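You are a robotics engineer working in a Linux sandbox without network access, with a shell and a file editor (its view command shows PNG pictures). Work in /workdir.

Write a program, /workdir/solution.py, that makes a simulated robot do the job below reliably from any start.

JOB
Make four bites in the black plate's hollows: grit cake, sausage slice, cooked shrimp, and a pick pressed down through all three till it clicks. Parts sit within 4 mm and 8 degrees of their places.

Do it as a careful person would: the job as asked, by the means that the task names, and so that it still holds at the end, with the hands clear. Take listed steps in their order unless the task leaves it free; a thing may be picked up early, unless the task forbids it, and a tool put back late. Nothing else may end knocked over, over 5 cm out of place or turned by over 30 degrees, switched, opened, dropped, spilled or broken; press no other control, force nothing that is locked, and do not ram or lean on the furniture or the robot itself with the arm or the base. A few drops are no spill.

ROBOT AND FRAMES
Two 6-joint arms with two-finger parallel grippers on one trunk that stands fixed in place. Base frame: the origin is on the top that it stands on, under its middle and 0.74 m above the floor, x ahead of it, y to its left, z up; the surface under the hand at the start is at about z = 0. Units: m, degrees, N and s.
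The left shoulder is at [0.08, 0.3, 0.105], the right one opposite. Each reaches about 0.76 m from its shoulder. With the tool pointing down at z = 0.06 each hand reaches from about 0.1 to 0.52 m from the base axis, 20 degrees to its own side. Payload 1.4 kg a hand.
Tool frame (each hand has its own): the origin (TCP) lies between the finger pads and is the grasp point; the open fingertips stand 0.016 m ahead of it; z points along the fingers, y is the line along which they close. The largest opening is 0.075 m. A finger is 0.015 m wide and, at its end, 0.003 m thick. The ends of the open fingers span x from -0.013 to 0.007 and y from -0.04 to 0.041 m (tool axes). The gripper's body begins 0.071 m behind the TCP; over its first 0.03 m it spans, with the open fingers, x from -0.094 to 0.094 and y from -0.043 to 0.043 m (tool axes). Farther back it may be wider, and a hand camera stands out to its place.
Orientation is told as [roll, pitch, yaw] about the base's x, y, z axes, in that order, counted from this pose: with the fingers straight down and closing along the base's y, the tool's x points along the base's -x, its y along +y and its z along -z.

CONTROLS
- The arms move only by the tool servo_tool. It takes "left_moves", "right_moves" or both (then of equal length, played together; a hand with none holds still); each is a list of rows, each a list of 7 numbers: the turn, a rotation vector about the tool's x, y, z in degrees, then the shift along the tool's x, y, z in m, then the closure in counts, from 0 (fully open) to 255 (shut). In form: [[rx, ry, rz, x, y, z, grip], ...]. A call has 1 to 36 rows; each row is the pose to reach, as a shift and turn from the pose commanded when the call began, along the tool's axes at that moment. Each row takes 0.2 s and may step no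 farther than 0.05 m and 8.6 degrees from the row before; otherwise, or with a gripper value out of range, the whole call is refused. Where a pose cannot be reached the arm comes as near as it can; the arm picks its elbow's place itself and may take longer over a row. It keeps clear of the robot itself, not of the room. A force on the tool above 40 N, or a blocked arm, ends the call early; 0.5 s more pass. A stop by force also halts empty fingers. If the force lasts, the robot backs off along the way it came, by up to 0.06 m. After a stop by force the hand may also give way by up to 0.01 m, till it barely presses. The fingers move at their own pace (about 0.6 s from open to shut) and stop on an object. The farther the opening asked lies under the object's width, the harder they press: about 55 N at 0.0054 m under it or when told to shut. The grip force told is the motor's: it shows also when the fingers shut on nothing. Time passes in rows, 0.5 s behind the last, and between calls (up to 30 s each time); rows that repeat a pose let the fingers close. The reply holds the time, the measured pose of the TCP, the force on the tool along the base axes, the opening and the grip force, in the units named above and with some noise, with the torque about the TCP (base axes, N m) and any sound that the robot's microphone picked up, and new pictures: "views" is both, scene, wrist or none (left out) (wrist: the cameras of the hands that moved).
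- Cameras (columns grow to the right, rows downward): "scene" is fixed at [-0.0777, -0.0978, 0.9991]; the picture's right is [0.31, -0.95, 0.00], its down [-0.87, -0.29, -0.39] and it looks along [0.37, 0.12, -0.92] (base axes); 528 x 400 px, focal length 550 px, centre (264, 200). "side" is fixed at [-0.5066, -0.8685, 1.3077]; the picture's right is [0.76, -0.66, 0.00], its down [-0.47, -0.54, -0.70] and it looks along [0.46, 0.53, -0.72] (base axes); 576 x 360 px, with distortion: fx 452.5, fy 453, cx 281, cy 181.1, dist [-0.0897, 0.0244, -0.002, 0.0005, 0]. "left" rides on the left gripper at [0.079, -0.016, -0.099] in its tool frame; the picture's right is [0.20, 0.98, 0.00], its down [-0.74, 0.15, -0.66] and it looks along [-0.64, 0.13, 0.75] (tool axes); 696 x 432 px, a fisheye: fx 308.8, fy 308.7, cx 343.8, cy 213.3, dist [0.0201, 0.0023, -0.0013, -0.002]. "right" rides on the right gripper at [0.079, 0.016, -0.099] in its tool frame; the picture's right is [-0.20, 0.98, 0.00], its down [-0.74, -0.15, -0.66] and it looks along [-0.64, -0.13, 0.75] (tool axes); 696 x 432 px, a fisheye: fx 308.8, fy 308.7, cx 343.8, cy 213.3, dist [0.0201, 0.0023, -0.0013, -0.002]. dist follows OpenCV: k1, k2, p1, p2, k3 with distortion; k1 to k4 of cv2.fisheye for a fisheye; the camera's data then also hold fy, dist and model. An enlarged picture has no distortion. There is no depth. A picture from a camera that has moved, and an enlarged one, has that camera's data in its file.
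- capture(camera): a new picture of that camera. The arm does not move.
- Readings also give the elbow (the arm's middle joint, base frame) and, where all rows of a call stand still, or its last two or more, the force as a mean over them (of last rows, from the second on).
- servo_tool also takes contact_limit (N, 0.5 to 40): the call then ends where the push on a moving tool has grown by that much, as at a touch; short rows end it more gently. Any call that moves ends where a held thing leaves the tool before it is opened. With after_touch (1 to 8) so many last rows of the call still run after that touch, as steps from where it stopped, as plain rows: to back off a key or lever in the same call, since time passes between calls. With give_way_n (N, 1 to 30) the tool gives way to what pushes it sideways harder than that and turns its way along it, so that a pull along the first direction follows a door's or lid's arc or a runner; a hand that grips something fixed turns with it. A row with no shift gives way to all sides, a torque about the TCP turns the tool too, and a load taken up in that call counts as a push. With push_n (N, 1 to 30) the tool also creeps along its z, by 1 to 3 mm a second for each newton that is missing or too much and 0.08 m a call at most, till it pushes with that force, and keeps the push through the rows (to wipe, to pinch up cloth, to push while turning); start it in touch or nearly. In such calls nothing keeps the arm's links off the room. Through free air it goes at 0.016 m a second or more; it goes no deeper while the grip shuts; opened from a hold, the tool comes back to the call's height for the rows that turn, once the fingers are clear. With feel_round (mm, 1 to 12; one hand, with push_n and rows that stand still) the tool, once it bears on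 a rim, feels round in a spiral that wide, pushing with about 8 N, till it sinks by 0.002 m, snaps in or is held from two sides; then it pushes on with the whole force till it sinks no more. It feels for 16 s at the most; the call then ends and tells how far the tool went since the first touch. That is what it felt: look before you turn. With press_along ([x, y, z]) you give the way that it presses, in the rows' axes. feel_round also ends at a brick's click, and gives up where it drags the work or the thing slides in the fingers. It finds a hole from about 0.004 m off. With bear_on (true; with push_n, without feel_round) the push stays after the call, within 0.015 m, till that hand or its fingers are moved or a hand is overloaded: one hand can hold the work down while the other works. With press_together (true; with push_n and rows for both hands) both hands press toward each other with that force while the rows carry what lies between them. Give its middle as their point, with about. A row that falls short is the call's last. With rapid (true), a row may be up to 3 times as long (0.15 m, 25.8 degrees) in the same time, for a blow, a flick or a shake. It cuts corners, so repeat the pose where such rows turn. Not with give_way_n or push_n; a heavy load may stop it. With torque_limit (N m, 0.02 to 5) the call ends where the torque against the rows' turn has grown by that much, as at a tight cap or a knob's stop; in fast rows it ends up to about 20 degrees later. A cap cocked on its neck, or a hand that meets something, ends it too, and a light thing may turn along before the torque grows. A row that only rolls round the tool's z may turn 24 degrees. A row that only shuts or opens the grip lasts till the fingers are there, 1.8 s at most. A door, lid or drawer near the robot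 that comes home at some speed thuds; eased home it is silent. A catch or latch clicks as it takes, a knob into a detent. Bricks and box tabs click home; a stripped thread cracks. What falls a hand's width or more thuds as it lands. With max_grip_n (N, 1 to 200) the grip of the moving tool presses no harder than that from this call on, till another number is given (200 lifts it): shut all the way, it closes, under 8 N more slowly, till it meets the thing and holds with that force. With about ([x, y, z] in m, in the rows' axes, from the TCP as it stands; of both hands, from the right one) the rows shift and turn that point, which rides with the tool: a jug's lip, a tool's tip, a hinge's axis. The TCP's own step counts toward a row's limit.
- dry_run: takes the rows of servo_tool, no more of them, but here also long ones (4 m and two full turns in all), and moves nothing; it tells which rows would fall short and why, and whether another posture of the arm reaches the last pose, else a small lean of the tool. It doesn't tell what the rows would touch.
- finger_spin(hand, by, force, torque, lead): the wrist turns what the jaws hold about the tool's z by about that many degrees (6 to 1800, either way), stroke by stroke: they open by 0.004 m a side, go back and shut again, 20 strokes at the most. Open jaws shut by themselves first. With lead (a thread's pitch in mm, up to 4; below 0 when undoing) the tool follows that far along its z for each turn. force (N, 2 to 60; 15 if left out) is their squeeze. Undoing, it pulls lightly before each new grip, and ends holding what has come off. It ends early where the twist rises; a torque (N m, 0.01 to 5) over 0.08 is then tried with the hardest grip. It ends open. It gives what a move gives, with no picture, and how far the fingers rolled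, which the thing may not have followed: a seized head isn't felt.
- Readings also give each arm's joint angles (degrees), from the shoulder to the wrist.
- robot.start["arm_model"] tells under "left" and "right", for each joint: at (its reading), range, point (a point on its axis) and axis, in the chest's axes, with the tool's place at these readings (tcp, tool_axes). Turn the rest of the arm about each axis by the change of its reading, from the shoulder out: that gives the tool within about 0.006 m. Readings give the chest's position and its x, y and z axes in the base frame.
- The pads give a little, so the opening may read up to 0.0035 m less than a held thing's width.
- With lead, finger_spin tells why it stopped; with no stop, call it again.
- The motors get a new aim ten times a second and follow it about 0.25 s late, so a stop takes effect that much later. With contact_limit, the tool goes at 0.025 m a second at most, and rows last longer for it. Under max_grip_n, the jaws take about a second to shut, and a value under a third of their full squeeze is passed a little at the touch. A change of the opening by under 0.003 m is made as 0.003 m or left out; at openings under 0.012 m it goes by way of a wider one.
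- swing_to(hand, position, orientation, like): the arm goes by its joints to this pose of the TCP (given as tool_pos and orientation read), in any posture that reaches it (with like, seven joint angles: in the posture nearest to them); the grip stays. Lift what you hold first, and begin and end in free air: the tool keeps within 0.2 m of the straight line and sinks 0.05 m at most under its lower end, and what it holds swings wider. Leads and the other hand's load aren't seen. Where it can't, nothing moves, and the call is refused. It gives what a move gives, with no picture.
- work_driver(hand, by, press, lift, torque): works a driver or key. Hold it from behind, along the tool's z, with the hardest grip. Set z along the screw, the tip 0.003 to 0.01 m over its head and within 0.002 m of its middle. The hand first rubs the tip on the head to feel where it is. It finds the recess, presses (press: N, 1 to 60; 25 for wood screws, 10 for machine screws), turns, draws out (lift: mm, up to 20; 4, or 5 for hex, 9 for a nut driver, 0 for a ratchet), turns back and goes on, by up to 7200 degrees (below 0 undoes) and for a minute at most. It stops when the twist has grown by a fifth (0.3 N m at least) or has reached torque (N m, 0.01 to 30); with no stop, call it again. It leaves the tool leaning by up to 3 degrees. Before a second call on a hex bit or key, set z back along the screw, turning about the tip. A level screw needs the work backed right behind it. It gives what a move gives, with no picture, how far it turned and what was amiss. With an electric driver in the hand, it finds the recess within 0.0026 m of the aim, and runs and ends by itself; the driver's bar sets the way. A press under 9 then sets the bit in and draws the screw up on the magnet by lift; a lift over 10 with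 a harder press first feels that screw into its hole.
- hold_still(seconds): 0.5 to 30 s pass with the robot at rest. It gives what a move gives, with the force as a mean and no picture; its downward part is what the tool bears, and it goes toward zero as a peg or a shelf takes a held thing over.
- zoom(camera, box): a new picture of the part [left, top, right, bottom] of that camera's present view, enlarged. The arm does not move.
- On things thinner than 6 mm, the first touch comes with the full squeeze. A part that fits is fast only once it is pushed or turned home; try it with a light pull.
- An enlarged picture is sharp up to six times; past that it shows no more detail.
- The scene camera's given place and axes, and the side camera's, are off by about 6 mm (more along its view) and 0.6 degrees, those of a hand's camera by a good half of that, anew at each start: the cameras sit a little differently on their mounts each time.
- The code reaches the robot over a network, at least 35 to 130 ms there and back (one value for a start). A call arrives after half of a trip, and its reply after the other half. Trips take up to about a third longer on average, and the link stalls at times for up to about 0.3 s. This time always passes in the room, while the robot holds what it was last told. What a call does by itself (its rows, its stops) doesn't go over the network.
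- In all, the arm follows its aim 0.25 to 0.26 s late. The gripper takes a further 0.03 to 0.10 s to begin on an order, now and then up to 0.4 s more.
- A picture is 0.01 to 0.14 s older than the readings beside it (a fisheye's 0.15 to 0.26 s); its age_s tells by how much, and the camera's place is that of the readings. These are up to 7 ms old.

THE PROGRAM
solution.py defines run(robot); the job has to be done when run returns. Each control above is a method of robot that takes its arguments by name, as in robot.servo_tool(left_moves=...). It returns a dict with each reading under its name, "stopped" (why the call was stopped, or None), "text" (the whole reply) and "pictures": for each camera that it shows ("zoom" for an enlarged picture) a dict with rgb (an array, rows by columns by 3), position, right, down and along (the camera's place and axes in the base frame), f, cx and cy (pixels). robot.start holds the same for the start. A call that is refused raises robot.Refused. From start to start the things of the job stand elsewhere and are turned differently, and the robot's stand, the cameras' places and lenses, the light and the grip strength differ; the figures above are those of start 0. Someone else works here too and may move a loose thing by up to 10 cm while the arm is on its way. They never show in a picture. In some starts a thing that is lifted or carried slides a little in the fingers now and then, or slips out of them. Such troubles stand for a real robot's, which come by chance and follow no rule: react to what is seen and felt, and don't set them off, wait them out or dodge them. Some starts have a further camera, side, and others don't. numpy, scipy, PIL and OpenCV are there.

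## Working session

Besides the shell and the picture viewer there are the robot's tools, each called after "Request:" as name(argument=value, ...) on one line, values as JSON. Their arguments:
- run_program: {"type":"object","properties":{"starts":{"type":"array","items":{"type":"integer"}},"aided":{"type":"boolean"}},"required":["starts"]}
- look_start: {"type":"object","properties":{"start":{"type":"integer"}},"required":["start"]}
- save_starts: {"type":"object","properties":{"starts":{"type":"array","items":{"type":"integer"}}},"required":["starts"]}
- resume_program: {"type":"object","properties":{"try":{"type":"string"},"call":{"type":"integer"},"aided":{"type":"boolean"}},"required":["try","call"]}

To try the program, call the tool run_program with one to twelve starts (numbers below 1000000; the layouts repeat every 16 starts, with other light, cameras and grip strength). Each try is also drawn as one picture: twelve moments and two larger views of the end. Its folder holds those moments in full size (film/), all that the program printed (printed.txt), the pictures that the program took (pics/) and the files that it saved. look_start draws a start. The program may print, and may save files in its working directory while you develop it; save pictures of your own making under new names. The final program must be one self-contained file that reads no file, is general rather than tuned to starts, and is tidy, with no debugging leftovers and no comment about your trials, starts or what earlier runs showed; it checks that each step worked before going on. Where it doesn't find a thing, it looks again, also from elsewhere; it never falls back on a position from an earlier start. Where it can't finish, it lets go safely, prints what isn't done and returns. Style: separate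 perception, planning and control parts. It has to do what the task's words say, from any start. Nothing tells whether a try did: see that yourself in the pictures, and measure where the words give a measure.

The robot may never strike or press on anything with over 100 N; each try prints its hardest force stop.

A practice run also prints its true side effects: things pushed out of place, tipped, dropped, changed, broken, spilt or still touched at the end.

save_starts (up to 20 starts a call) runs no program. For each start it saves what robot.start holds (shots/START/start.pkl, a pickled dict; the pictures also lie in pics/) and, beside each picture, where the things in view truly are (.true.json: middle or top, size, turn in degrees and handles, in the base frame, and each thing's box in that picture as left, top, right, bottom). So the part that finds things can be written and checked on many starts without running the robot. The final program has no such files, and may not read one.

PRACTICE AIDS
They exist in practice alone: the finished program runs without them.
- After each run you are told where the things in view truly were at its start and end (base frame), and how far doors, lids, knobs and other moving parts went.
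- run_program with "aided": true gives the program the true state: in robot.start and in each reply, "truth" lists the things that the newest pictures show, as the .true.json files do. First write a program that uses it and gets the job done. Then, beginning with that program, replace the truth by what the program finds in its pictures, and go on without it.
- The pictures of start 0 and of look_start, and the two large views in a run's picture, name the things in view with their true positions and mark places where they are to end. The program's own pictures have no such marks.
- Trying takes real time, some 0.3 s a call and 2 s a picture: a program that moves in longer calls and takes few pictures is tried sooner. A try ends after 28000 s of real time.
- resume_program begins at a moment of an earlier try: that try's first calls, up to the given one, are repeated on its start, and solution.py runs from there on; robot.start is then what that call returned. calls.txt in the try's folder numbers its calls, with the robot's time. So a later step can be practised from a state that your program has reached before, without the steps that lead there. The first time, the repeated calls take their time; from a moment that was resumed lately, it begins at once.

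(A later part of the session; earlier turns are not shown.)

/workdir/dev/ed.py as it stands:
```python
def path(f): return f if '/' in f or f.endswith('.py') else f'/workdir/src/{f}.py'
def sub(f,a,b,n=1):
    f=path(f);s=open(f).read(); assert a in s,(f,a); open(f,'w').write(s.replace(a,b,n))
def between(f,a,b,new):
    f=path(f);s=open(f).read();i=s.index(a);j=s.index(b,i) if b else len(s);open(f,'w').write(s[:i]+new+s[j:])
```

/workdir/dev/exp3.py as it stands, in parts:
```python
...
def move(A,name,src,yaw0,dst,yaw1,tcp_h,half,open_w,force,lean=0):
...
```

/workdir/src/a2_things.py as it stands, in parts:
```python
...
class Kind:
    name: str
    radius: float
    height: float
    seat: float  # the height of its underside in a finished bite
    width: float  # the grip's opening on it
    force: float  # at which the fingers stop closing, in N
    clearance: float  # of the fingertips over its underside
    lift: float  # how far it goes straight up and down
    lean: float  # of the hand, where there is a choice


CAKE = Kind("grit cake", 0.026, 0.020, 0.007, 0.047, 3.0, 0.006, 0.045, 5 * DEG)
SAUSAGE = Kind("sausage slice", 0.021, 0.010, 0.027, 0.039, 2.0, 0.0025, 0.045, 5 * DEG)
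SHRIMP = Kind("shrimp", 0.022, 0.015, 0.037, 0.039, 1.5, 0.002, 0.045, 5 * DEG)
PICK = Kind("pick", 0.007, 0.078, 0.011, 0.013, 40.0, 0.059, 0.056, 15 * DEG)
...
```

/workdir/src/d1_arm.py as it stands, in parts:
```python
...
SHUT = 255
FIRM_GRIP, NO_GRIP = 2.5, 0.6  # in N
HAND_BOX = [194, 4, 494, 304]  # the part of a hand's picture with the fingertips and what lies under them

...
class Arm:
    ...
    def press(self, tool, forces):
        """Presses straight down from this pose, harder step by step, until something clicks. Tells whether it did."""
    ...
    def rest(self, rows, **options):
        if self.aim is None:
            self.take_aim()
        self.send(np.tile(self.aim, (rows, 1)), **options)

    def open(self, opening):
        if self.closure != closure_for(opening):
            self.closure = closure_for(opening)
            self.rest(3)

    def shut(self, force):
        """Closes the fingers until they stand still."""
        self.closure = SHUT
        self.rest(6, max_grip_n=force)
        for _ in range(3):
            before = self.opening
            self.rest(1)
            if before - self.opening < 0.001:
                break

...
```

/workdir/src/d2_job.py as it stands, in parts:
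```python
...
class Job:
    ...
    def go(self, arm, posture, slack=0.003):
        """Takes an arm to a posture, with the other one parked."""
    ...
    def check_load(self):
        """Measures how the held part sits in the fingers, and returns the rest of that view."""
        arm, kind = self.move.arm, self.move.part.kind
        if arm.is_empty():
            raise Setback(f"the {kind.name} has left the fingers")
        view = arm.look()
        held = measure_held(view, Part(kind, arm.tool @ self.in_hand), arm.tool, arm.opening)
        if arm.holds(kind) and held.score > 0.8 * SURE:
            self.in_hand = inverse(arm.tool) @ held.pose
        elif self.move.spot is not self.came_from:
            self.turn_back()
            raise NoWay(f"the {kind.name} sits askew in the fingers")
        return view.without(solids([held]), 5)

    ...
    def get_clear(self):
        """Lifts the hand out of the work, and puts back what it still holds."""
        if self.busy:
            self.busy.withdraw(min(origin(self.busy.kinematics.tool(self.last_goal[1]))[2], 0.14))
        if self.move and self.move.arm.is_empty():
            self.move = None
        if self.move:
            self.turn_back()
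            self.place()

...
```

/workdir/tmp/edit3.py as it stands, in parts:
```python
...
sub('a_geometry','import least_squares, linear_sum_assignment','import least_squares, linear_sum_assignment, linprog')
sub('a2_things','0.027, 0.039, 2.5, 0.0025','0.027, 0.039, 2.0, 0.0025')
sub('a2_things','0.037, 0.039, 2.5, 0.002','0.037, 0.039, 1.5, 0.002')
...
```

View /workdir/tmp/a.png

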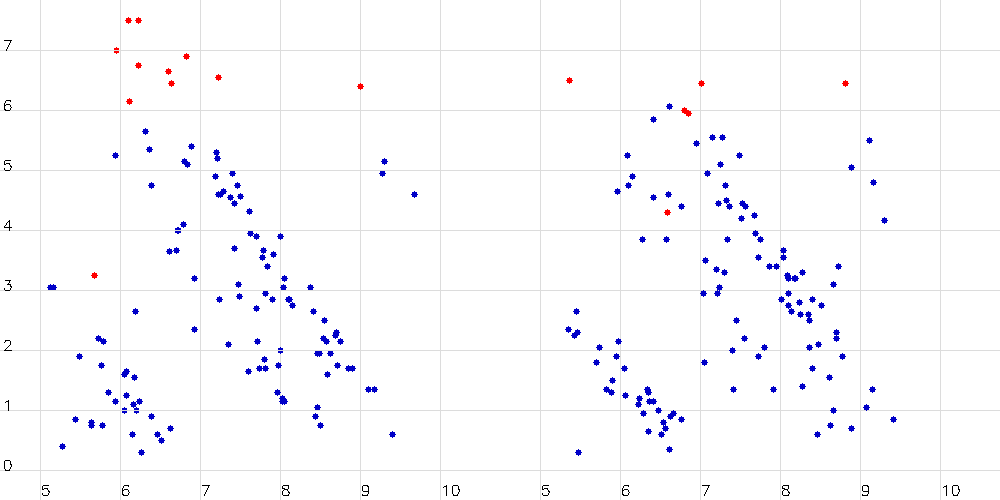

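```bash
cd /workdir && cat > tmp/contact.py <<'EOF'
import sys,glob,numpy as np
rows=[]
for pat in sys.argv[1:]:
  for run in sorted(glob.glob(f'/workdir/runs/{pat}*')):
    seen=[];cur=None
    for l in open(run+'/trace.txt'):
        w=l.split()
        if 'MOVE' in l:
            pos=np.array(l.split('[')[1].split(']')[0].split(),float);kind=w[3][:4];arm='left' if ' left ' in l else 'right'
            fresh=not any(np.linalg.norm(pos[:2]-p[:2])<0.02 for p in seen) and pos[2]<0.006;lean=float(w[-1]);
        if ' shut ' in l and kind!='pick' and fresh:
            seen.append(pos);fresh=False
            rows.append((run.split('/')[-1],kind,arm,lean,float(w[3])*1e3,float(w[4])))
for kind,K in (('saus',2.4),('shri',2.4),('grit',0.9)):
    R=[r for r in rows if r[1]==kind and r[5]<5.8 and r[4]>30]
    c=np.array([r[4]+r[5]/K for r in R]);lean=np.nan_to_num([r[3] for r in R]);F=np.array([r[5] for r in R])
    print(kind,len(c),'mean %.2f sd %.2f'%(c.mean(),c.std()),np.percentile(c,[2,10,50,90,98]).round(1),'slope F %.3f lean %.3f'%(np.polyfit(F,c,1)[0],np.polyfit(lean,c,1)[0]))
    g={}
    for r,x in zip(R,c): g.setdefault((r[0],r[2]),[]).append(x)
    res=np.concatenate([(np.array(v)-np.mean(v))*np.sqrt(len(v)/(len(v)-1)) for v in g.values() if len(v)>1]);print('  within hand sd %.2f'%res.std())
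    for lo,hi in ((0,1),(1,10),(10,25),(25,50)):
        m=(lean>=lo)&(lean<hi); m.any() and print('  lean',lo,m.sum(),'%.2f %.2f'%(c[m].mean(),c[m].std()))
    if kind!='grit': print('  ',' '.join('%s%s:%s'%(k[0][-7:].replace('start','').strip('_'),k[1][0],'/'.join('%.1f'%x for x in v)) for k,v in g.items()))
EOF
python tmp/contact.py 032 042
```

```text
saus 64 mean 40.98 sd 0.66 [39.9 40.  41.  41.8 42.2] slope F 0.125 lean -0.009
  within hand sd 0.76
  lean 0 8 40.90 0.73
  lean 1 28 41.05 0.65
  lean 10 21 41.06 0.60
  lean 25 7 40.60 0.59
   10l:40.2 11l:41.9/41.2 11r:41.6 13r:40.8/40.8 13l:41.7 14l:40.9/41.5 14r:41.8/39.9 15l:41.3/39.9/40.9/40.4 2l:41.3/41.1 2r:40.8 6l:41.9/42.3 6r:40.6 7l:40.4/41.2/41.7 7r:39.9 8l:41.8/41.8/40.0 8r:40.5 9l:41.6/39.9/41.5 9r:40.5 0r:41.1/41.1/40.4/41.1 1l:40.9/41.3 1r:41.9 10l:40.5 10r:40.1/41.2 11l:42.2/41.0 11r:41.1 12l:41.2 12r:40.5 13l:41.5 13r:40.9 15l:41.6/39.9/40.6 15r:40.5 18l:40.4/41.4 18r:40.9 3l:41.3 3r:39.8/40.6 5l:41.7/40.2 5r:42.2/40.4
shri 74 mean 40.41 sd 0.35 [39.9 40.  40.5 40.7 40.9] slope F 0.005 lean -0.008
  within hand sd 0.36
  lean 0 14 40.55 0.23
  lean 1 26 40.43 0.27
  lean 10 29 40.34 0.44
  lean 25 5 40.37 0.31
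   10l:40.4/40.5/38.4 11l:39.9 13r:39.9/40.6 13l:40.1/40.5 14l:40.6/40.3 14r:40.7/40.1 15l:40.8/40.2 15r:40.1/40.7 2l:40.4/40.6/40.5/39.9 6l:40.4/40.4/40.0/40.6 6r:40.3 7l:40.6/40.5/40.5/40.4 7r:40.5 8l:40.0/40.2/40.5/40.0 9l:40.3/40.5/40.6 9r:40.7/40.4 0l:40.6/40.9 0r:40.8 1r:40.7/40.6/40.5 1l:40.2 10l:40.4/40.5 10r:40.7/40.4/40.3 11l:39.9 12l:40.6/41.1/40.8/40.6/40.6 13r:40.0/40.8/40.2 13l:40.6 15l:40.6/40.5 15r:40.4/40.6 18l:40.4/40.5/40.2/40.3 3l:40.2 3r:40.2/40.8/40.6 5l:40.8
grit 92 mean 49.46 sd 0.67 [48.1 48.6 49.4 50.4 50.6] slope F 0.226 lean -0.015
  within hand sd 0.55
  lean 0 11 49.74 0.56
  lean 1 54 49.52 0.69
  lean 10 24 49.22 0.59
  lean 25 3 49.40 0.38
```

```bash
cd /workdir && grep -n "\.width\|PLAY_TO\|\.shut\|\.force" src/*.py | cut -c1-190; cat src/c4_moves.py src/c2_room.py
```

```text
src/c4_moves.py:8:PLAY_TO_TAKE, PLAY_TO_LEAVE = 0.018, 0.012  # of the open fingers
src/c4_moves.py:19:    lowest = (axes @ (FINGER * [1, 0, 1] - PAD_POINT).T)[..., 2, :].min(-1) - abs(CANTS[:, None]) * kind.width / 4
src/c4_moves.py:47:        room, cost = space.rate(angles, kind.width + play)
src/c4_moves.py:69:        leaving = [posture_costs(space, world.goal(kind, hollow) @ grips(kind), kind, PLAY_TO_LEAVE) for hollow in lacking]
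src/c4_moves.py:71:            taking = posture_costs(world.space(arm.kinematics, part), part.pose @ grips(kind), kind, PLAY_TO_TAKE)
src/c4_moves.py:90:    taking, leaving = tables(part.pose, PLAY_TO_TAKE), tables(world.goal(kind, hollow), PLAY_TO_LEAVE)
src/c4_moves.py:92:        between = tables(level(spot), PLAY_TO_TAKE)
src/c4_moves.py:106:    costs = posture_costs(space, goal @ spins @ inverse(in_hand), kind, PLAY_TO_LEAVE)
src/d1_arm.py:231:        self.shut(kind.force)
src/d1_arm.py:236:            self.shut(kind.force + more)
src/d1_arm.py:241:        return abs(self.opening - kind.width) < 0.14 * kind.width
src/d2_job.py:218:        arm.open(kind.width + PLAY_TO_TAKE)
src/d2_job.py:234:            arm.open(kind.width + PLAY_TO_TAKE)
src/d2_job.py:343:        arm.open(max(arm.opening + 0.002, kind.width) + PLAY_TO_LEAVE)


# The hand leans about the line along which it closes; in tight spots that line is canted a little as well.
LEANS, CANTS = DEG * np.transpose([(lean, 0) for lean in (-35, -28, -20, -10, 0, 7, 15, 22, 29, 35, 40, 44, 48)]
                                  + [(lean, cant) for lean in (-35, 39, 44) for cant in (-6, 6)])
SPINS = np.arange(0, 360, 5) * DEG
SHRIMP_PINCH = 65 * DEG  # the line along which it is closed on best
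PLAY_TO_TAKE, PLAY_TO_LEAVE = 0.018, 0.012  # of the open fingers
NO_WAY = 100.0

# An arm takes a part with the tool at grip, in the part's frame; it goes to a hollow, or first to a spot on the table.
Move = namedtuple("Move", "cost arm part grip hollow spot")


@functools.cache
def grips(kind):
    """The tool's poses on a part, for each lean and spin."""
    axes = turn(np.outer(SPINS, UP)) @ (turn(np.outer(CANTS, [1, 0, 0])) @ turn(np.outer(-LEANS, [0, 1, 0])))[:, None] @ FINGERS_DOWN
    lowest = (axes @ (FINGER * [1, 0, 1] - PAD_POINT).T)[..., 2, :].min(-1) - abs(CANTS[:, None]) * kind.width / 4
    return frame(np.multiply.outer(kind.clearance - lowest, UP) - axes @ PAD_POINT + SHRIMP_MIDDLE * (kind is SHRIMP), axes)


@functools.cache
def grip_costs(kind):
    costs = ((LEANS[:, None] - kind.lean) / (30 * DEG)) ** 2 + (CANTS[:, None] / (4 * DEG)) ** 2 + 0 * SPINS
    if kind is PICK:
        costs[(CANTS != 0) | (LEANS > 36 * DEG)] = np.inf
    if kind is SHRIMP:
        askew = abs(wrap(2 * (SPINS + 90 * DEG - SHRIMP_PINCH))) / 2
        costs += np.where(askew < 26 * DEG, (askew / (25 * DEG)) ** 2, np.inf)
    return costs


def hover(tool, kind):
    """Above this pose of the tool, and so far on that the camera sees past a held part; a steeply leaning hand stays back."""
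    ahead = unit(np.cross(tool[..., :3, 1], UP))
    lean = np.sum(ahead * tool[..., :3, 2], -1, keepdims=True)
    height = kind.lift - np.interp(lean, [0.5, 1], [0, 0.03])
    return shifted(tool, height * UP + np.interp(lean, [-1, 0.2, 0.5, 1], [0.072, 0, 0, -0.08]) * ahead)


def posture_costs(space, tools, kind, play):
    """What it costs to have the hand at these poses and above them: nearness to things and to the arm's limits."""
    total = 0
    for poses in (tools, hover(tools, kind)):
        angles = space.kinematics.solve(poses).reshape(-1, 6)
        room, cost = space.rate(angles, kind.width + play)
        ease = np.minimum(space.kinematics.margin(angles), 0.6 * np.nan_to_num(angles[:, 2] - 5 * DEG))
        cost += np.clip(1 - ease / (15 * DEG), 0, None) ** 2 + 0.5 * angles[:, 4] ** 2 + 0.02 * angles[:, 5] ** 2
        for other in space.shunned:
            nearness = np.sum((angles - other) ** 2, 1)
            cost += 1 / (1 + nearness / (15 * DEG) ** 2) + 3 * np.exp(-nearness / (7 * DEG) ** 2)
        total = total + np.where((room > LEAST_ROOM) & (ease > 5 * DEG), cost, np.inf)
    return total.reshape(tools.shape[:-2])


def best_grip(kind, taking, leaving):
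    """The cheapest grip that serves at both ends, and its cost. A round part may be left at any spin."""
    costs = grip_costs(kind) + taking + (leaving if kind is SHRIMP else leaving.min(1, keepdims=True))
    return min(costs.min(), NO_WAY), grips(kind)[np.unravel_index(costs.argmin(), costs.shape)]


def choose_move(world, arms, parts, lacking, hollows, busy):
    """The next of these parts for one of these hollows, chosen so that all the lacking ones can be served."""
    kind, strays = parts[0].kind, [part for part in parts if world.on_plate(part)]
    moves = {}
    for arm in arms:
        space = world.space(arm.kinematics, *strays[:1])
        leaving = [posture_costs(space, world.goal(kind, hollow) @ grips(kind), kind, PLAY_TO_LEAVE) for hollow in lacking]
        for row, part in enumerate(parts):
            taking = posture_costs(world.space(arm.kinematics, part), part.pose @ grips(kind), kind, PLAY_TO_TAKE)
            for column, hollow in enumerate(lacking):
                cost, grip = best_grip(kind, taking, leaving[column])
                if (row, column) not in moves or cost < moves[row, column].cost:
                    moves[row, column] = Move(cost, arm, part, grip, hollow, None)
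    costs = np.array([moves[pair].cost for pair in sorted(moves)]).reshape(len(parts), len(lacking))
    paired = [moves[pair] for pair in zip(*linear_sum_assignment(costs))]
    return min((move for move in paired if move.hollow in hollows), default=None,
               key=lambda move: move.cost + (move.arm is not busy))


def choose_relay(world, arms, part, hollow):
    """The best move to a free spot from which the part can go on to its hollow."""
    kind, best = part.kind, Move(NO_WAY, None, part, None, None, None)
    spaces = [world.space(arm.kinematics, part) for arm in arms]

    def tables(pose, play):
        return [posture_costs(space, pose @ grips(kind), kind, play) for space in spaces]

    taking, leaving = tables(part.pose, PLAY_TO_TAKE), tables(world.goal(kind, hollow), PLAY_TO_LEAVE)
    for spot in world.spots * (kind is not PICK) + [origin(part.pose)] * (not world.on_plate(part)):
        between = tables(level(spot), PLAY_TO_TAKE)
        for steps in range(0, len(SPINS), 4 if kind is SHRIMP else len(SPINS)):
            turned = np.roll(between, -steps, axis=2)
            onward = min(best_grip(kind, *ends)[0] for ends in zip(turned, leaving))
            for arm, *ends in zip(arms, taking, turned):
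                cost, grip = best_grip(kind, *ends)
                if cost + onward < best.cost:
                    best = Move(cost + onward, arm, part, grip, None, level(spot, SPINS[steps]))
    return best


def choose_release(space, kind, goal, in_hand):
    """The spin of the goal that suits the arm best, if the part is round, and its cost."""
    spins = level([0, 0, 0], SPINS[:1] if kind is SHRIMP else SPINS)
    costs = posture_costs(space, goal @ spins @ inverse(in_hand), kind, PLAY_TO_LEAVE)
    return spins[costs.argmin()], costs.min()


def load_balls(kind, in_hand):
    """Balls that stand in for a held part."""
    radius = min(kind.radius, kind.height / 2)
    heights = np.linspace(radius, kind.height - radius, int(np.ceil(kind.height / radius / 2)))
    centres = np.unique(np.vstack([ring(kind.radius - radius, height, 8) for height in heights]), axis=0)
    return [[*centre, radius, 0.012] for centre in apply(in_hand, centres)]


def calibration_postures(space, plate, count=7):
    """Postures, as unlike each other as may be, from which the hand's camera sees much of the plate."""
    kinematics, chance = space.kinematics, np.random.default_rng(0)
    along, distance, lean, side, spin = chance.uniform(
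        [-0.12, 0.08, -10 * DEG, -20 * DEG, -90 * DEG], [0.12, 0.16, 30 * DEG, 20 * DEG, 90 * DEG], (400, 5)).T
    points = apply(plate, np.outer(along, [1, 0, 0]) + PLATE_SIZE[2] * UP)
    azimuth = np.arctan2(*(points - kinematics.base).T[1::-1])
    axes = Rotation.from_euler("ZYX", np.column_stack([azimuth, -lean, side])).as_matrix() @ turn(np.outer(spin, UP)) @ FINGERS_DOWN
    postures = kinematics.solve(frame(points - distance[:, None] * axes[:, :, 2], axes))
    postures = postures[(space.rate(postures, FULL_OPENING)[0] > 1) & (postures[:, 2] > 25 * DEG)]
    if len(postures) < count:
        return postures
    scaled = postures / postures.std(0)
    chosen = [np.linalg.norm(scaled - scaled.mean(0), axis=1).argmin()]
    while len(chosen) < count:
        chosen.append(np.linalg.norm(scaled[:, None] - scaled[chosen], axis=2).min(1).argmax())
    return postures[sorted(chosen, key=lambda index: postures[index, 5])]


Prism = namedtuple("Prism", "pose half corner")

# Balls that stand in for the left hand: x, y, z in tool axes, radius, wanted clearance. A finger's y counts from its pad.
FINGER_BALLS = np.array([
    [0.004, 0.002, 0.014, 0.002, 0.002], [-0.005, 0.002, 0.014, 0.002, 0.002], [0.003, 0.004, 0.003, 0.004, 0.008],
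    [-0.016, 0.004, 0.002, 0.004, 0.008], [0.0, 0.006, -0.018, 0.007, 0.015], [-0.03, 0.006, -0.02, 0.007, 0.015],
    [-0.005, 0.012, -0.04, 0.012, 0.02], [-0.028, 0.011, -0.04, 0.011, 0.02], [-0.05, 0.01, -0.04, 0.011, 0.02],
    [-0.01, 0.026, -0.065, 0.018, 0.025], [-0.044, 0.026, -0.065, 0.018, 0.025], [-0.078, 0.026, -0.065, 0.018, 0.025],
    [-0.078, 0.004, -0.064, 0.016, 0.025]])
BODY_BALLS = np.array([
    [-0.044, 0, -0.09, 0.048, 0.025], [-0.044, 0, -0.14, 0.035, 0.025], [-0.044, 0, -0.18, 0.04, 0.025],
    [0.015, 0, -0.115, 0.015, 0.025], [0.05, -0.005, -0.11, 0.016, 0.025], [0.088, -0.016, -0.108, 0.02, 0.025]])
CLUTTER_HEIGHT = 0.12
LEAST_ROOM = 0.2
JOINT_MARGIN = 3 * DEG


def block(pose, length, width, height, corner=0.0):
    """A box with rounded upright edges that stands on pose."""
    return Prism(pose @ frame([0, 0, height / 2]), np.array([length, width, height]) / 2, corner)


def post(pose, radius, height):
    return block(pose, 2 * radius, 2 * radius, height, radius)


def upright_distance(flat, upright):
    return np.hypot(np.maximum(flat, 0), np.maximum(upright, 0)) + np.minimum(np.maximum(flat, upright), 0)


def robot_prisms(arms, own=None):
    """The mast, both arms' feet and, but for the one that moves, the arms as they are parked."""
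    feet = [level(apply(arm.stand, arm.base) * [1, 1, 0]) for arm in arms]
    mast = level(np.mean([origin(foot) - arm.base for arm, foot in zip(arms, feet)], axis=0))
    prisms = [post(mast, 0.055, 0.05), post(mast, 0.04, 0.11), post(mast @ frame(axes=turn([0, -15 * DEG, 0])), 0.03, 0.8)]
    for arm, foot in zip(arms, feet):
        prisms += [block(foot, 0.072, 0.2, 0.006), post(foot, 0.04, 0.11)]
        if arm is not own:
            prisms += [post(shifted(foot, 0.05 * UP), 0.055, 0.1), post(shifted(foot, 0.15 * UP), 0.11, 0.3)]
    return prisms


def prism_distance(prisms, points):
    """From points to the nearest prism."""
    nearest = np.inf
    for pose, half, corner in prisms:
        beyond = abs(apply(inverse(pose), points)) - half
        flat = upright_distance(beyond[..., 0] + corner, beyond[..., 1] + corner) - corner
        nearest = np.minimum(nearest, upright_distance(flat, beyond[..., 2]))
    return nearest


class Space:
    """What one arm must keep clear of.

    clutter is a top view of the distance to things that are no part of the job; shunned are postures that went badly.
    """

    def __init__(self, kinematics, prisms, clutter=None, shunned=()):
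        self.kinematics, self.prisms, self.clutter, self.shunned = kinematics, prisms, clutter, shunned

    def balls(self, angles, opening, load):
        """Centres for each posture, radii and wanted clearances; then shoulder and elbow."""
        tool, joints, outward = self.kinematics.chain(self.kinematics.true(angles))
        finger = FINGER_BALLS + [0, opening / 2, 0, 0, 0]
        body = BODY_BALLS * [1, np.sign(self.kinematics.base[1]), 1, 1, 1]
        hand = np.vstack([finger, finger * [1, -1, 1, 1, 1], body, *load])
        _, elbow, fore, wrist = joints
        arm = np.stack([wrist + 0.062 * outward, fore, *np.linspace(fore, elbow, 5)[1:]], -2)
        sizes = np.vstack([hand[:, 3:], np.tile([0.043, 0.025], (arm.shape[-2], 1))])
        centres = apply(self.kinematics.stand, np.concatenate([apply(tool, hand[:, :3]), arm], -2))
        return centres, sizes[:, 0], sizes[:, 1], apply(self.kinematics.stand, joints[:2])

    def rate(self, angles, opening, load=()):
        """For each posture the room at its tightest spot (1 is ample) and a cost for being near things."""
        room, cost = np.full(len(angles), -1.0), np.full(len(angles), np.inf)
        within = self.kinematics.margin(angles) > JOINT_MARGIN
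        if within.any():
            centres, radii, wanted, (shoulder, elbow) = self.balls(angles[within], opening, load)
            distance = np.minimum(prism_distance(self.prisms, centres), centres[..., 2])
            upper, from_shoulder = (elbow - shoulder)[:, None], centres[:, :-4] - shoulder[:, None]
            share = np.clip(np.sum(from_shoulder * upper, -1) / np.sum(upper ** 2, -1), 0, 1)
            to_upper_arm = np.linalg.norm(from_shoulder - share[..., None] * upper, axis=-1) - 0.046
            distance[:, :-4] = np.minimum(distance[:, :-4], to_upper_arm)
            room[within] = ((distance - radii) / wanted).min(-1)
            cost[within] = 4 * np.clip(1 - room[within], 0, None) ** 2
            if self.clutter is not None:
                aside = sample(self.clutter, TopView.cells(centres), 1.0)
                free = upright_distance(aside, centres[..., 2] - CLUTTER_HEIGHT) - radii
                cost[within] += np.clip((0.02 - free.min(-1)) / 0.05, 0, 2)
        return room, cost


def parked(kinematics):
    """The arm folded up high and turned to its own side."""
    return np.array([100 * np.sign(kinematics.base[1]), -20, 90, 70, 0, 0]) * DEG


def lookout(kinematics, azimuth):
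    """A posture from which the hand's camera looks down on the table; azimuth counts towards the arm's own side."""
    side = np.sign(kinematics.base[1])
    return np.array([azimuth * side, -20 * DEG, 95 * DEG, 95 * DEG, 0, 90 * DEG * side])


def raised(kinematics, angles, height):
    """A posture with the tool higher up, leaning outward as far as the joints ask."""
    tool = kinematics.tool(angles)
    _, across = kinematics.bearings(angles[0])
    steps = np.array([np.r_[height * UP, -lean * DEG * across] for lean in range(0, 60, 5)])
    postures = kinematics.solve(nudged(tool, steps))
    return postures[kinematics.margin(postures) > 2 * JOINT_MARGIN][:1]


def plan_route(space, start, goal, opening, load, barred_leg):
    """Postures that lead from start to goal by straight lines in the joints, or None.

    barred_leg tells the first leg of a route that the robot itself would not allow, if any.
    """
    kinematics = space.kinematics
    ends = np.array([start, goal])
    postures = [ends] + [raised(kinematics, end, height) for end in ends for height in (0.035, 0.07, 0.13)]
    postures += [[[azimuth, -15 * DEG, elbow * DEG, 70 * DEG, 0, roll]] for elbow in (85, 105)
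                 for azimuth, roll in (*ends[:, [0, 5]], ends[:, [0, 5]].mean(0))]
    postures = np.vstack(postures)
    least = min(LEAST_ROOM, space.rate(ends, opening, load)[0].clip(-0.9).min() - 0.05)
    costs = np.zeros((len(postures),) * 2)
    for first, second in itertools.combinations(range(len(postures)), 2):
        span = np.linalg.norm((postures[second] - postures[first]) * [1, 1, 1, 0.6, 0.5, 0.4])
        line = np.linspace(postures[first], postures[second], 4 + int(span / 0.06))[1:-1]
        room, cost = space.rate(line, opening, load)
        if room.min() > least:
            costs[first, second] = 0.1 + span + cost.max() + cost.mean()
        if second == 1 and room.min() > 1 and cost.max() == 0 and barred_leg(ends) is None:
            return ends
    for _ in range(20):
        _, before = dijkstra(costs, directed=False, indices=1, return_predecessors=True)
        if before[0] < 0:
            break
        route = [0]
        while route[-1] != 1:
            route.append(before[route[-1]])
        leg = barred_leg(postures[route])
        if leg is None:
            return postures[route]
        costs[tuple(sorted(route[leg:leg + 2]))] = 0
    return None
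```

```bash
cd /workdir && cp -r src tmp/src_ctx10a && python - <<'EOF'
import sys; sys.path.insert(0,'dev')
from ed import *
sub('a2_things',"width: float  # the grip's opening on it","width: float  # the opening at which the fingers touch it")
sub('a2_things','0.007, 0.047, 3.0,','0.007, 0.0495, 3.0,')
sub('a2_things','0.027, 0.039, 2.0,','0.027, 0.041, 1.0,')
sub('a2_things','0.037, 0.039, 1.5,','0.037, 0.0405, 1.0,')
sub('c4_moves',"PLAY_TO_TAKE, PLAY_TO_LEAVE = 0.018, 0.012  # of the open fingers\n",
"""# The fingers close in steps until they pass their force limit. From RUN_IN outside a part, the last step holds it without a dent.
GRIP_STEP, RUN_IN = 0.003, 0.0078
PLAY_TO_TAKE, PLAY_TO_LEAVE = RUN_IN + 3 * GRIP_STEP, 0.0105  # of the open fingers
""")
sub('d1_arm',"FIRM_GRIP, NO_GRIP = 2.5, 0.6  # in N\n","FIRM_GRIP, LIGHT_TOUCH = 2.5, 1.2  # in N\nFOOD_STIFFNESS = 2400  # in N/m\n")
s=open('src/d1_arm.py').read()
i=s.index('    def shut(self, force):')
s=s[:i]+'''    def open_exactly(self, opening):
        """The fingers end where they are told only after opening by a step or more."""
        if self.opening > opening - 1.2 * GRIP_STEP and abs(self.opening - opening) > 0.0004:
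            self.open(opening - 2 * GRIP_STEP)
        self.open(opening)

    def shut(self, force):
        """Closes the fingers and tells how hard they press. A mere touch is not kept up, for they would take a further step."""
        self.closure = SHUT
        self.rest(6, max_grip_n=force)
        if self.squeeze < LIGHT_TOUCH:
            return self.squeeze
        return np.mean([self.squeeze, self.robot.hold_still(seconds=0.5)[f"{self.name}_grasp_force"]])

    def grasp(self, kind):
        """Closes on a part, and anew from a better start while the hold is too light."""
        squeeze = self.shut(kind.force)
        for _ in range(5):
            if squeeze < FIRM_GRIP:
                self.open(min(self.opening + squeeze / FOOD_STIFFNESS, 1.04 * kind.width) + RUN_IN)
                squeeze = self.shut(kind.force)

    def holds(self, kind):
        return 0.8 < self.opening / kind.width < 1.05

    def is_empty(self, kind):
        return self.opening < 0.3 * kind.width
'''
open('src/d1_arm.py','w').write(s)
sub('d2_job',"        arm.open(kind.width + PLAY_TO_TAKE)\n        self.go(","        arm.open_exactly(kind.width + PLAY_TO_TAKE)\n        self.go(")
sub('d2_job',"if arm.is_empty():","if arm.is_empty(kind):")
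sub('d2_job',"self.move.arm.is_empty()","self.move.arm.is_empty(self.move.part.kind)")
sub('d2_job',"arm.open(max(arm.opening + 0.002, kind.width) + PLAY_TO_LEAVE)","arm.open(max(arm.opening + 0.002, kind.width) + PLAY_TO_LEAVE)")
EOF
grep -n "is_empty" tmp/src_ctx9a/*.py | cut -c1-200; grep -n -A3 "def is_empty" tmp/src_ctx9a/d1_arm.py; grep -n -B3 -A12 "def get_clear" tmp/src_ctx9a/d2_job.py | head -30; grep -E "^(2[3-9][0-9]) " runs/042_start10/trace.txt | cut -c1-170 | sed -n '1,40p'
```

```text
315-
316-    # ------------------------------------------------------------------ the whole
317-
318:    def get_clear(self):
319-        """Lifts the hand out of the work, and puts back what it still holds."""
320-        if self.busy:
321-            self.busy.withdraw(min(origin(self.busy.kinematics.tool(self.last_goal[1]))[2], 0.14))
322-        if self.move and self.move.arm.empty:
323-            self.move = None
324-        if self.move:
325-            self.turn_back()
326-            self.place()
327-
328-    def take_stock(self):
329-        """Gets clear of the work and finds out how things stand."""
330-        if self.world.plate is None:
232 342   plate d [-0.0 0.0 -0.5 0.0 -0.0 0.0] sup 0.78
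232 342   measure grit [0.321 -0.019 0.007] d [-0.0 0.4 -0.1 0.0] sup 0.77 cand 0.00 vs true [-0.4 -0.7 -0.1] tilt 0
232 342 PLACED grit cake 2 [-0.4 -0.1 7.0] 
232 342 MOVE grit cake left [0.590 0.372 -0.000] -> 3 cost 1.9 lean 40
236 349   measure grit [0.588 0.365 0.003] d [-1.4 -6.7 3.7 -0.0] sup 0.65 cand 0.89 vs true [8.3 -3.3 3.5] tilt 0
236 349   measure grit [0.583 0.369 0.006] d [-5.5 3.4 2.4 -0.0] sup 0.78 cand 0.65 vs true [4.9 -8.9 5.9] tilt 0
236 349 LEFT LOOSE grit cake 3 [-467.2 258.8 5.0] 
239 354   settle [-0.4 -0.1 -0.9 0.1 0.3 0.0] calls 2
241 358   settle [0.5 0.1 0.3 0.2 -0.0 0.1] calls 2
243 362   shut 0.0430 5.9 N
247 366   held grit d(tool) [0.4 0.7 0.2 -0.0 -0.0 0.0] sup 0.78 tilt 0.5 grip 5.1 vs true [6.4 -11.6 8.3] tilt 1
250 372   held grit d(tool) [-0.2 -0.1 -0.3 -0.0 -0.0 0.0] sup 0.91 tilt 0.9 grip 5.4 vs true [1.5 0.6 -0.0] tilt 1
250 372   plate d [-0.3 -0.2 -0.5 0.0 0.0 -0.1] sup 0.66
257 386   settle [0.1 -1.2 2.0 -0.3 -0.3 0.0] calls 7
257 386      angles [-53 25 89 32 1 1]
257 386      aim-read [0.35 0.71 0.18 -0.56 -0.63 -0.30] goal-read [-0.12 -0.21 -0.35 0.20 0.08 0.17] way [1 1 1 -1 -1 -1] F [-0.4 -0.2 2.1]
257 386      aim-read [0.46 0.57 0.17 -0.67 -0.81 -0.66] goal-read [0.04 -0.21 -0.26 0.11 -0.08 -0.21] way [1 1 1 -1 -1 -1] F [-0.1 -1.6 1.5]
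257 386      aim-read [0.56 0.43 0.48 -0.95 -0.84 -0.58] goal-read [0.12 -0.24 0.13 -0.15 -0.12 -0.11] way [1 1 1 -1 -1 -1] F [-0.5 0.2 1.4]
257 386      aim-read [0.36 0.37 0.34 -0.84 -0.56 -0.48] goal-read [-0.11 -0.22 0.00 -0.04 0.16 0.00] way [1 1 1 -1 -1 -1] F [-1.0 -0.9 1.1]
257 386      aim-read [0.43 0.28 0.20 -0.83 -0.62 -0.73] goal-read [-0.01 -0.22 -0.11 -0.04 0.09 -0.24] way [1 1 1 -1 -1 -1] F [0.7 -1.8 1.5]
257 386      aim-read [0.46 0.17 0.45 -0.75 -0.61 -0.61] goal-read [0.00 -0.23 0.21 0.06 0.09 -0.09] way [1 1 1 -1 -1 -1] F [-1.0 -0.5 1.2]
257 386      aim-read [0.37 0.13 0.27 -0.89 -0.57 -0.45] goal-read [-0.11 -0.19 -0.03 -0.14 0.12 0.08] way [1 1 1 -1 -1 -1] F [1.1 -1.9 1.3]
259 391   settle [-0.3 -0.5 -1.0 0.2 0.1 -0.0] calls 2
263 395   plate d [-0.2 0.2 -0.1 -0.0 0.0 -0.0] sup 0.70
263 395   measure grit [0.318 -0.094 0.006] d [-1.2 2.9 0.0 0.0] sup 0.66 cand 0.00 vs true [-0.9 -1.3 0.0] tilt 0
263 395   measure grit [0.311 -0.084 0.010] d [1.2 1.2 -0.0 0.0] sup 0.36 cand 0.66 vs true [-11.2 -9.0 3.8] tilt 0
263 395 SETBACK a grit cake is no longer where it was
268 403   measure saus [0.357 0.431 -0.000] d [0.4 2.0 -0.2 0.0] sup 0.92 cand 1.00 vs true [0.6 1.7 -0.2] tilt 0
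269 403   measure saus [0.166 -0.049 -0.000] d [-1.0 1.5 -0.2 0.0] sup 0.83 cand 1.00 vs true [-1.4 -1.4 -0.2] tilt 0
270 403   measure saus [0.122 -0.182 -0.000] d [-1.7 -0.1 -0.1 0.0] sup 0.81 cand 1.00 vs true [-1.5 -1.6 -0.1] tilt 0
271 403   measure saus [0.482 0.360 -0.000] d [-0.0 2.0 -0.2 0.0] sup 0.92 cand 1.00 vs true [1.1 0.7 -0.2] tilt 0
272 403   measure grit [0.321 -0.094 0.000] d [1.9 0.5 0.0 0.0] sup 0.90 cand 1.00 vs true [-0.7 0.6 -7.0] tilt 0
272 403   measure grit [0.320 -0.094 0.007] d [0.0 -0.1 -0.0 0.0] sup 0.89 cand 0.90 vs true [-0.6 -0.7 -0.0] tilt 0
273 403   measure pick [0.393 -0.175 0.005] d [-1.0 0.7 0.1 -0.0] sup 0.91 cand 1.00 vs true [-0.4 1.1 0.1] tilt 3
274 403   measure pick [0.438 -0.166 0.005] d [-1.0 0.7 0.1 -0.0] sup 0.91 cand 1.00 vs true [-0.0 1.2 0.1] tilt 3
275 403   measure pick [0.348 -0.184 0.005] d [0.5 -0.8 0.0 -0.0] sup 0.87 cand 1.00 vs true [-0.7 1.0 0.0] tilt 3
276 403   measure pick [0.483 -0.157 0.005] d [0.4 0.7 0.0 0.0] sup 0.91 cand 0.98 vs true [-9.4 46.0 0.0] tilt 3
277 403   measure shri [0.443 0.075 0.004] d [2.5 2.0 -0.0 2.1] sup 0.87 cand 0.72 vs true [0.8 0.0 -0.0] tilt 0 yaw 1
278 403   measure shri [0.432 0.153 0.004] d [1.9 0.2 -0.0 5.7] sup 0.87 cand 0.70 vs true [-1.0 -0.5 -0.0] tilt 0 yaw -1
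279 403   measure shri [0.455 -0.002 0.004] d [0.7 1.3 0.2 4.5] sup 0.88 cand 0.62 vs true [1.1 0.2 0.2] tilt 0 yaw 0
```

```bash
cd /workdir && cat src/c3_world.py src/b5_measure.py; grep -n -A3 "def empty" tmp/src_ctx9a/d1_arm.py
```

```text
class World:
    """What is known of the table, in the scene camera's reckoning. A bite's parts have their poses in its hollow's frame."""

    def __init__(self, arms):
        self.arms = arms
        self.plate, self.card, self.clutter = None, None, None
        self.loose, self.stands, self.spots = [], [], []
        self.bites = [[] for _ in HOLLOWS]
        self.shunned = {arm: [] for arm in arms}
        self.retakes = Counter()

    def site(self, hollow):
        return self.plate @ frame(HOLLOWS[hollow])

    def stack(self, hollow):
        return [Part(part.kind, self.site(hollow) @ part.pose) for part in self.bites[hollow]]

    def placed(self):
        return [part for hollow in range(len(HOLLOWS)) for part in self.stack(hollow)]

    def lacking(self, kind):
        return [hollow for hollow, bite in enumerate(self.bites) if len(bite) <= KINDS.index(kind)]

    def short_of(self, kind):
        return sum(part.kind is kind for part in self.loose) < len(self.lacking(kind))

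    def next_step(self):
        """The kind of part that the card asks for next and the hollows that it may go to; None when all is done."""
        for kind, hollows in STEPS:
            waiting = [hollow for hollow in self.lacking(kind) if hollow in hollows]
            if waiting:
                return kind, waiting
        return None

    def beyond_plate(self, points):
        local = apply(inverse(self.plate), points)
        return rounded_box(local[..., 0], local[..., 1], *PLATE_SIZE[:2] / 2, PLATE_CORNER)

    def on_plate(self, part):
        return self.beyond_plate(origin(part.pose)) < 0.7 * part.kind.radius

    def ground(self, points, kind):
        """The height of what a part of this kind would lie on at these points; minus infinity for the table."""
        spots = frame(points)
        in_hollow = np.min([apart(spots, self.site(hollow)) for hollow in range(len(HOLLOWS))], axis=0) < HOLLOW_RADIUS
        heights = np.where(self.beyond_plate(points) < 0, origin(self.plate)[2] + np.where(in_hollow, CAKE.seat, PLATE_SIZE[2]), -np.inf)
        for part in self.placed() + self.loose:
            if KINDS.index(part.kind) < KINDS.index(kind):
                heights = np.where(apart(spots, part.pose) < part.kind.radius, np.maximum(heights, origin(part.pose)[2] + part.kind.height), heights)
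        return heights

    def laid(self, part, eye):
        """The pose of a part that was seen from eye, moved along that line of sight until it lies on something."""
        kind, top = part.kind, origin(part.pose) + part.kind.height * UP
        underside = np.vstack([ring(share * kind.radius, 0, 24) for share in (0.3, 0.6, 0.92)])

        def at(height, slope=(0, 0)):
            place = top + (top - eye) * (height + kind.height - top[2]) / (top - eye)[2]
            return frame(place, turn([slope[1], -slope[0], 0])) @ level(-kind.height * UP, heading(part.pose))

        for height in np.arange(0.045, 0.002, -0.001):
            ground = self.ground(origin(at(height)) + underside, kind)
            if ground.max() >= height:
                *slope, middle = linprog(UP, -(underside + UP), -ground.clip(0), bounds=[(-0.7, 0.7)] * 2 + [(0, None)]).x
                if middle >= height:
                    return at(min(middle, height + 0.001), slope)
        return at(np.clip(origin(part.pose)[2], -0.001, TRAY_FLOOR + 0.001))

    def strays(self):
        """The loose parts on the plate, topmost first."""
        return sorted(filter(self.on_plate, self.loose), key=lambda part: -origin(part.pose)[2])

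    def move_plate(self, pose):
        for part in self.strays():
            part.pose = pose @ inverse(self.plate) @ part.pose
        self.plate = pose

    def accept(self, part, hollow):
        """A loose part that sits well becomes the top of that bite. Tells whether it did."""
        if not self.sits_well(part, hollow):
            return False
        self.loose.remove(part)
        self.bites[hollow].append(Part(part.kind, inverse(self.site(hollow)) @ part.pose))
        return True

    def sits_well(self, part, hollow):
        """Whether a part lies safely within the job's limits, and so that a pick will pass. The margin shrinks with each retake."""
        goal, more = self.goal(part.kind, hollow), min(self.retakes[part.kind, hollow], 3)
        if part.kind in (CAKE, PICK):
            return apart(part.pose, goal) < 0.0027 + 0.0004 * more
        return apart(part.pose, self.site(hollow)) < 0.0027 + 0.0003 * more and apart(part.pose, goal) < 0.002 + 0.0005 * more and (
            part.kind is SAUSAGE or abs(wrap(heading(part.pose) - heading(goal))) < (5 + 0.7 * more) * DEG)

    def goal(self, kind, hollow):
        """A pick goes over the holes beneath it; a slice half way between the cake's hole and the hollow's middle."""
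        holes = [origin(part.pose) for part in self.bites[hollow][:2]]
        marks = {PICK: holes, SAUSAGE: [*holes[:1], UP]}.get(kind) or [UP]
        return self.site(hollow) @ level([*np.mean(marks, axis=0)[:2], kind.seat], SHRIMP_TURN)

    def prisms(self, but=None, slack=0.003):
        """All things on the table but one, those that are less well known taken as wider by slack."""
        card = self.card @ frame(axes=turn([0, CARD_LEAN, 0])) @ frame([0.1, 0, 0])
        prisms = [block(card, 0.2 + 2 * slack, CARD_WIDTH + 2 * slack, CARD_LENGTH),
                  block(self.card @ frame([WALL_BEHIND_CARD + 0.5, 0, 0]), 1, 3, 1),
                  block(self.plate, *PLATE_SIZE, PLATE_CORNER), *self.stands]
        prisms += [post(part.pose, part.kind.radius + slack, part.kind.height) for part in self.loose if part is not but]
        return prisms + [post(part.pose, part.kind.radius, part.kind.height) for part in self.placed()]

    def in_sight(self, part, eye):
        """Whether nothing of the parked robot stands between eye and a part."""
        return prism_distance(robot_prisms(self.arms), np.linspace(origin(part.pose), eye, 50)).min() > 0.04

    def space(self, kinematics, but=None, slack=0.003):
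        return Space(kinematics, self.prisms(but, slack) + robot_prisms(self.arms, kinematics), self.clutter, self.shunned[kinematics])

    def map_table(self, tops):
        """Notes the holder and tray, the clutter and the free spots from top views, of which the first is the newest."""
        bare = tops[0].bare()
        self.stands = [stand for stand in self.stands if not sample(np.uint8(bare), TopView.cells(origin(stand.pose)[None]), 0)]
        for part in self.loose:
            foot = level(origin(part.pose) * [1, 1, 0])
            if part.kind in STANDS and not self.on_plate(part) and all(apart(foot, stand.pose) > 0.01 for stand in self.stands):
                self.stands.append(post(foot, *STANDS[part.kind]))
        distance = prism_distance(self.prisms() + robot_prisms(self.arms), tops[0].points)
        clear = np.uint8((distance < 0.045) | np.any([top.bare() for top in tops], axis=0) | ~np.any([top.seen for top in tops], axis=0))
        outside, inside = (cv2.distanceTransform(mask, cv2.DIST_L2, 5) for mask in (clear, 1 - clear))
        self.clutter = np.minimum(outside - inside, 1000) * TopView.STEP
        free = np.minimum(cv2.distanceTransform(np.uint8(bare), cv2.DIST_L2, 5) * TopView.STEP, distance)
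        between_arms = (abs(tops[0].points[..., 1]) < 0.3) & (abs(tops[0].points[..., 0] - 0.25) < 0.2)
        self.spots = [origin(pose) for pose, _ in tops[0].peaks([free * between_arms], 0.04, 0.07)]


SURE, VERY_SURE = 0.5, 0.75  # the share of its edges that must be met for a thing that is expected, and for a new one


def trial_turns(kind, most=24):
    return np.arange(-most, most + 1, 8) * DEG if kind is SHRIMP else (0.0,)


def measure_part(view, part, reach, height_doubt=0.001, most_turn=24):
    """A part that stands within reach of where it is expected. Its score is the share of its edges that were met."""
    shape = SHRIMP_ON_SLICE if part.kind is SHRIMP and origin(part.pose)[2] > 0.03 else SHAPES[part.kind]
    pose = search(view, shape, part.pose, reach, trial_turns(part.kind, most_turn))[0]
    fit = refine(view, shape, pose, spread(0.01, height_doubt, 0.1, 20 if part.kind is SHRIMP else 0.01))
    return Part(part.kind, level(origin(fit.pose), heading(fit.pose)), fit.support)


def measure_held(view, part, tool, opening):
    """A part in the fingers, which may have slid and turned between the pads."""
    shape, across, upward = HELD_SHAPES[part.kind], tool[:3, 1], part.pose[:3, 2]
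    if part.kind is SHRIMP:
        shape = shape.squashed(across @ part.pose[:3, :3], np.clip(opening / SHRIMP_WIDTH, 0.8, 1))
    axes = np.column_stack([np.cross(across, upward), across, upward])
    lever = apply(tool, PAD_POINT) - origin(part.pose)
    turns = np.array({SHRIMP: (0.5, 1, 6), PICK: (1.5, 4, 0.01)}.get(part.kind, (0.01,) * 3)) * DEG
    freedom = np.block([[axes, np.cross(lever, axes.T).T], [0 * axes, axes]]) * [0.0007, 0.0007, 0.002, *turns]
    if part.kind is PICK:
        starts, reaches = shifted(part.pose, np.outer([0, -0.004, -0.008], upward)), (24, 16, 10, 6, 4, 3, 3)
    else:
        starts, reaches = [part.pose, search(view, shape, part.pose, 0.01, trial_turns(part.kind))[0]], (10, 6, 4, 3, 3)
    fit = best_fit(refine(view, shape, start, freedom @ freedom.T, reaches, part.pose) for start in starts)
    return Part(part.kind, fit.pose, fit.support)


def measure_plate(view, plate):
    """The plate in a hand's view, near where it is expected."""
    pose = search(view, PLATE_SHAPE, plate, 0.012)[0]
    return refine(view, PLATE_SHAPE, pose, spread(0.004, 0.0015, 0.1, 1))


def solids(parts):
    return [piece for part in parts for piece in HELD_SHAPES[part.kind].solid(part.pose)]


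def is_among(part, others):
    return any(apart(part.pose, other.pose) < 0.02 for other in others)
223:    def empty(self):
224-        return self.closure != SHUT or self.opening < 0.002
```

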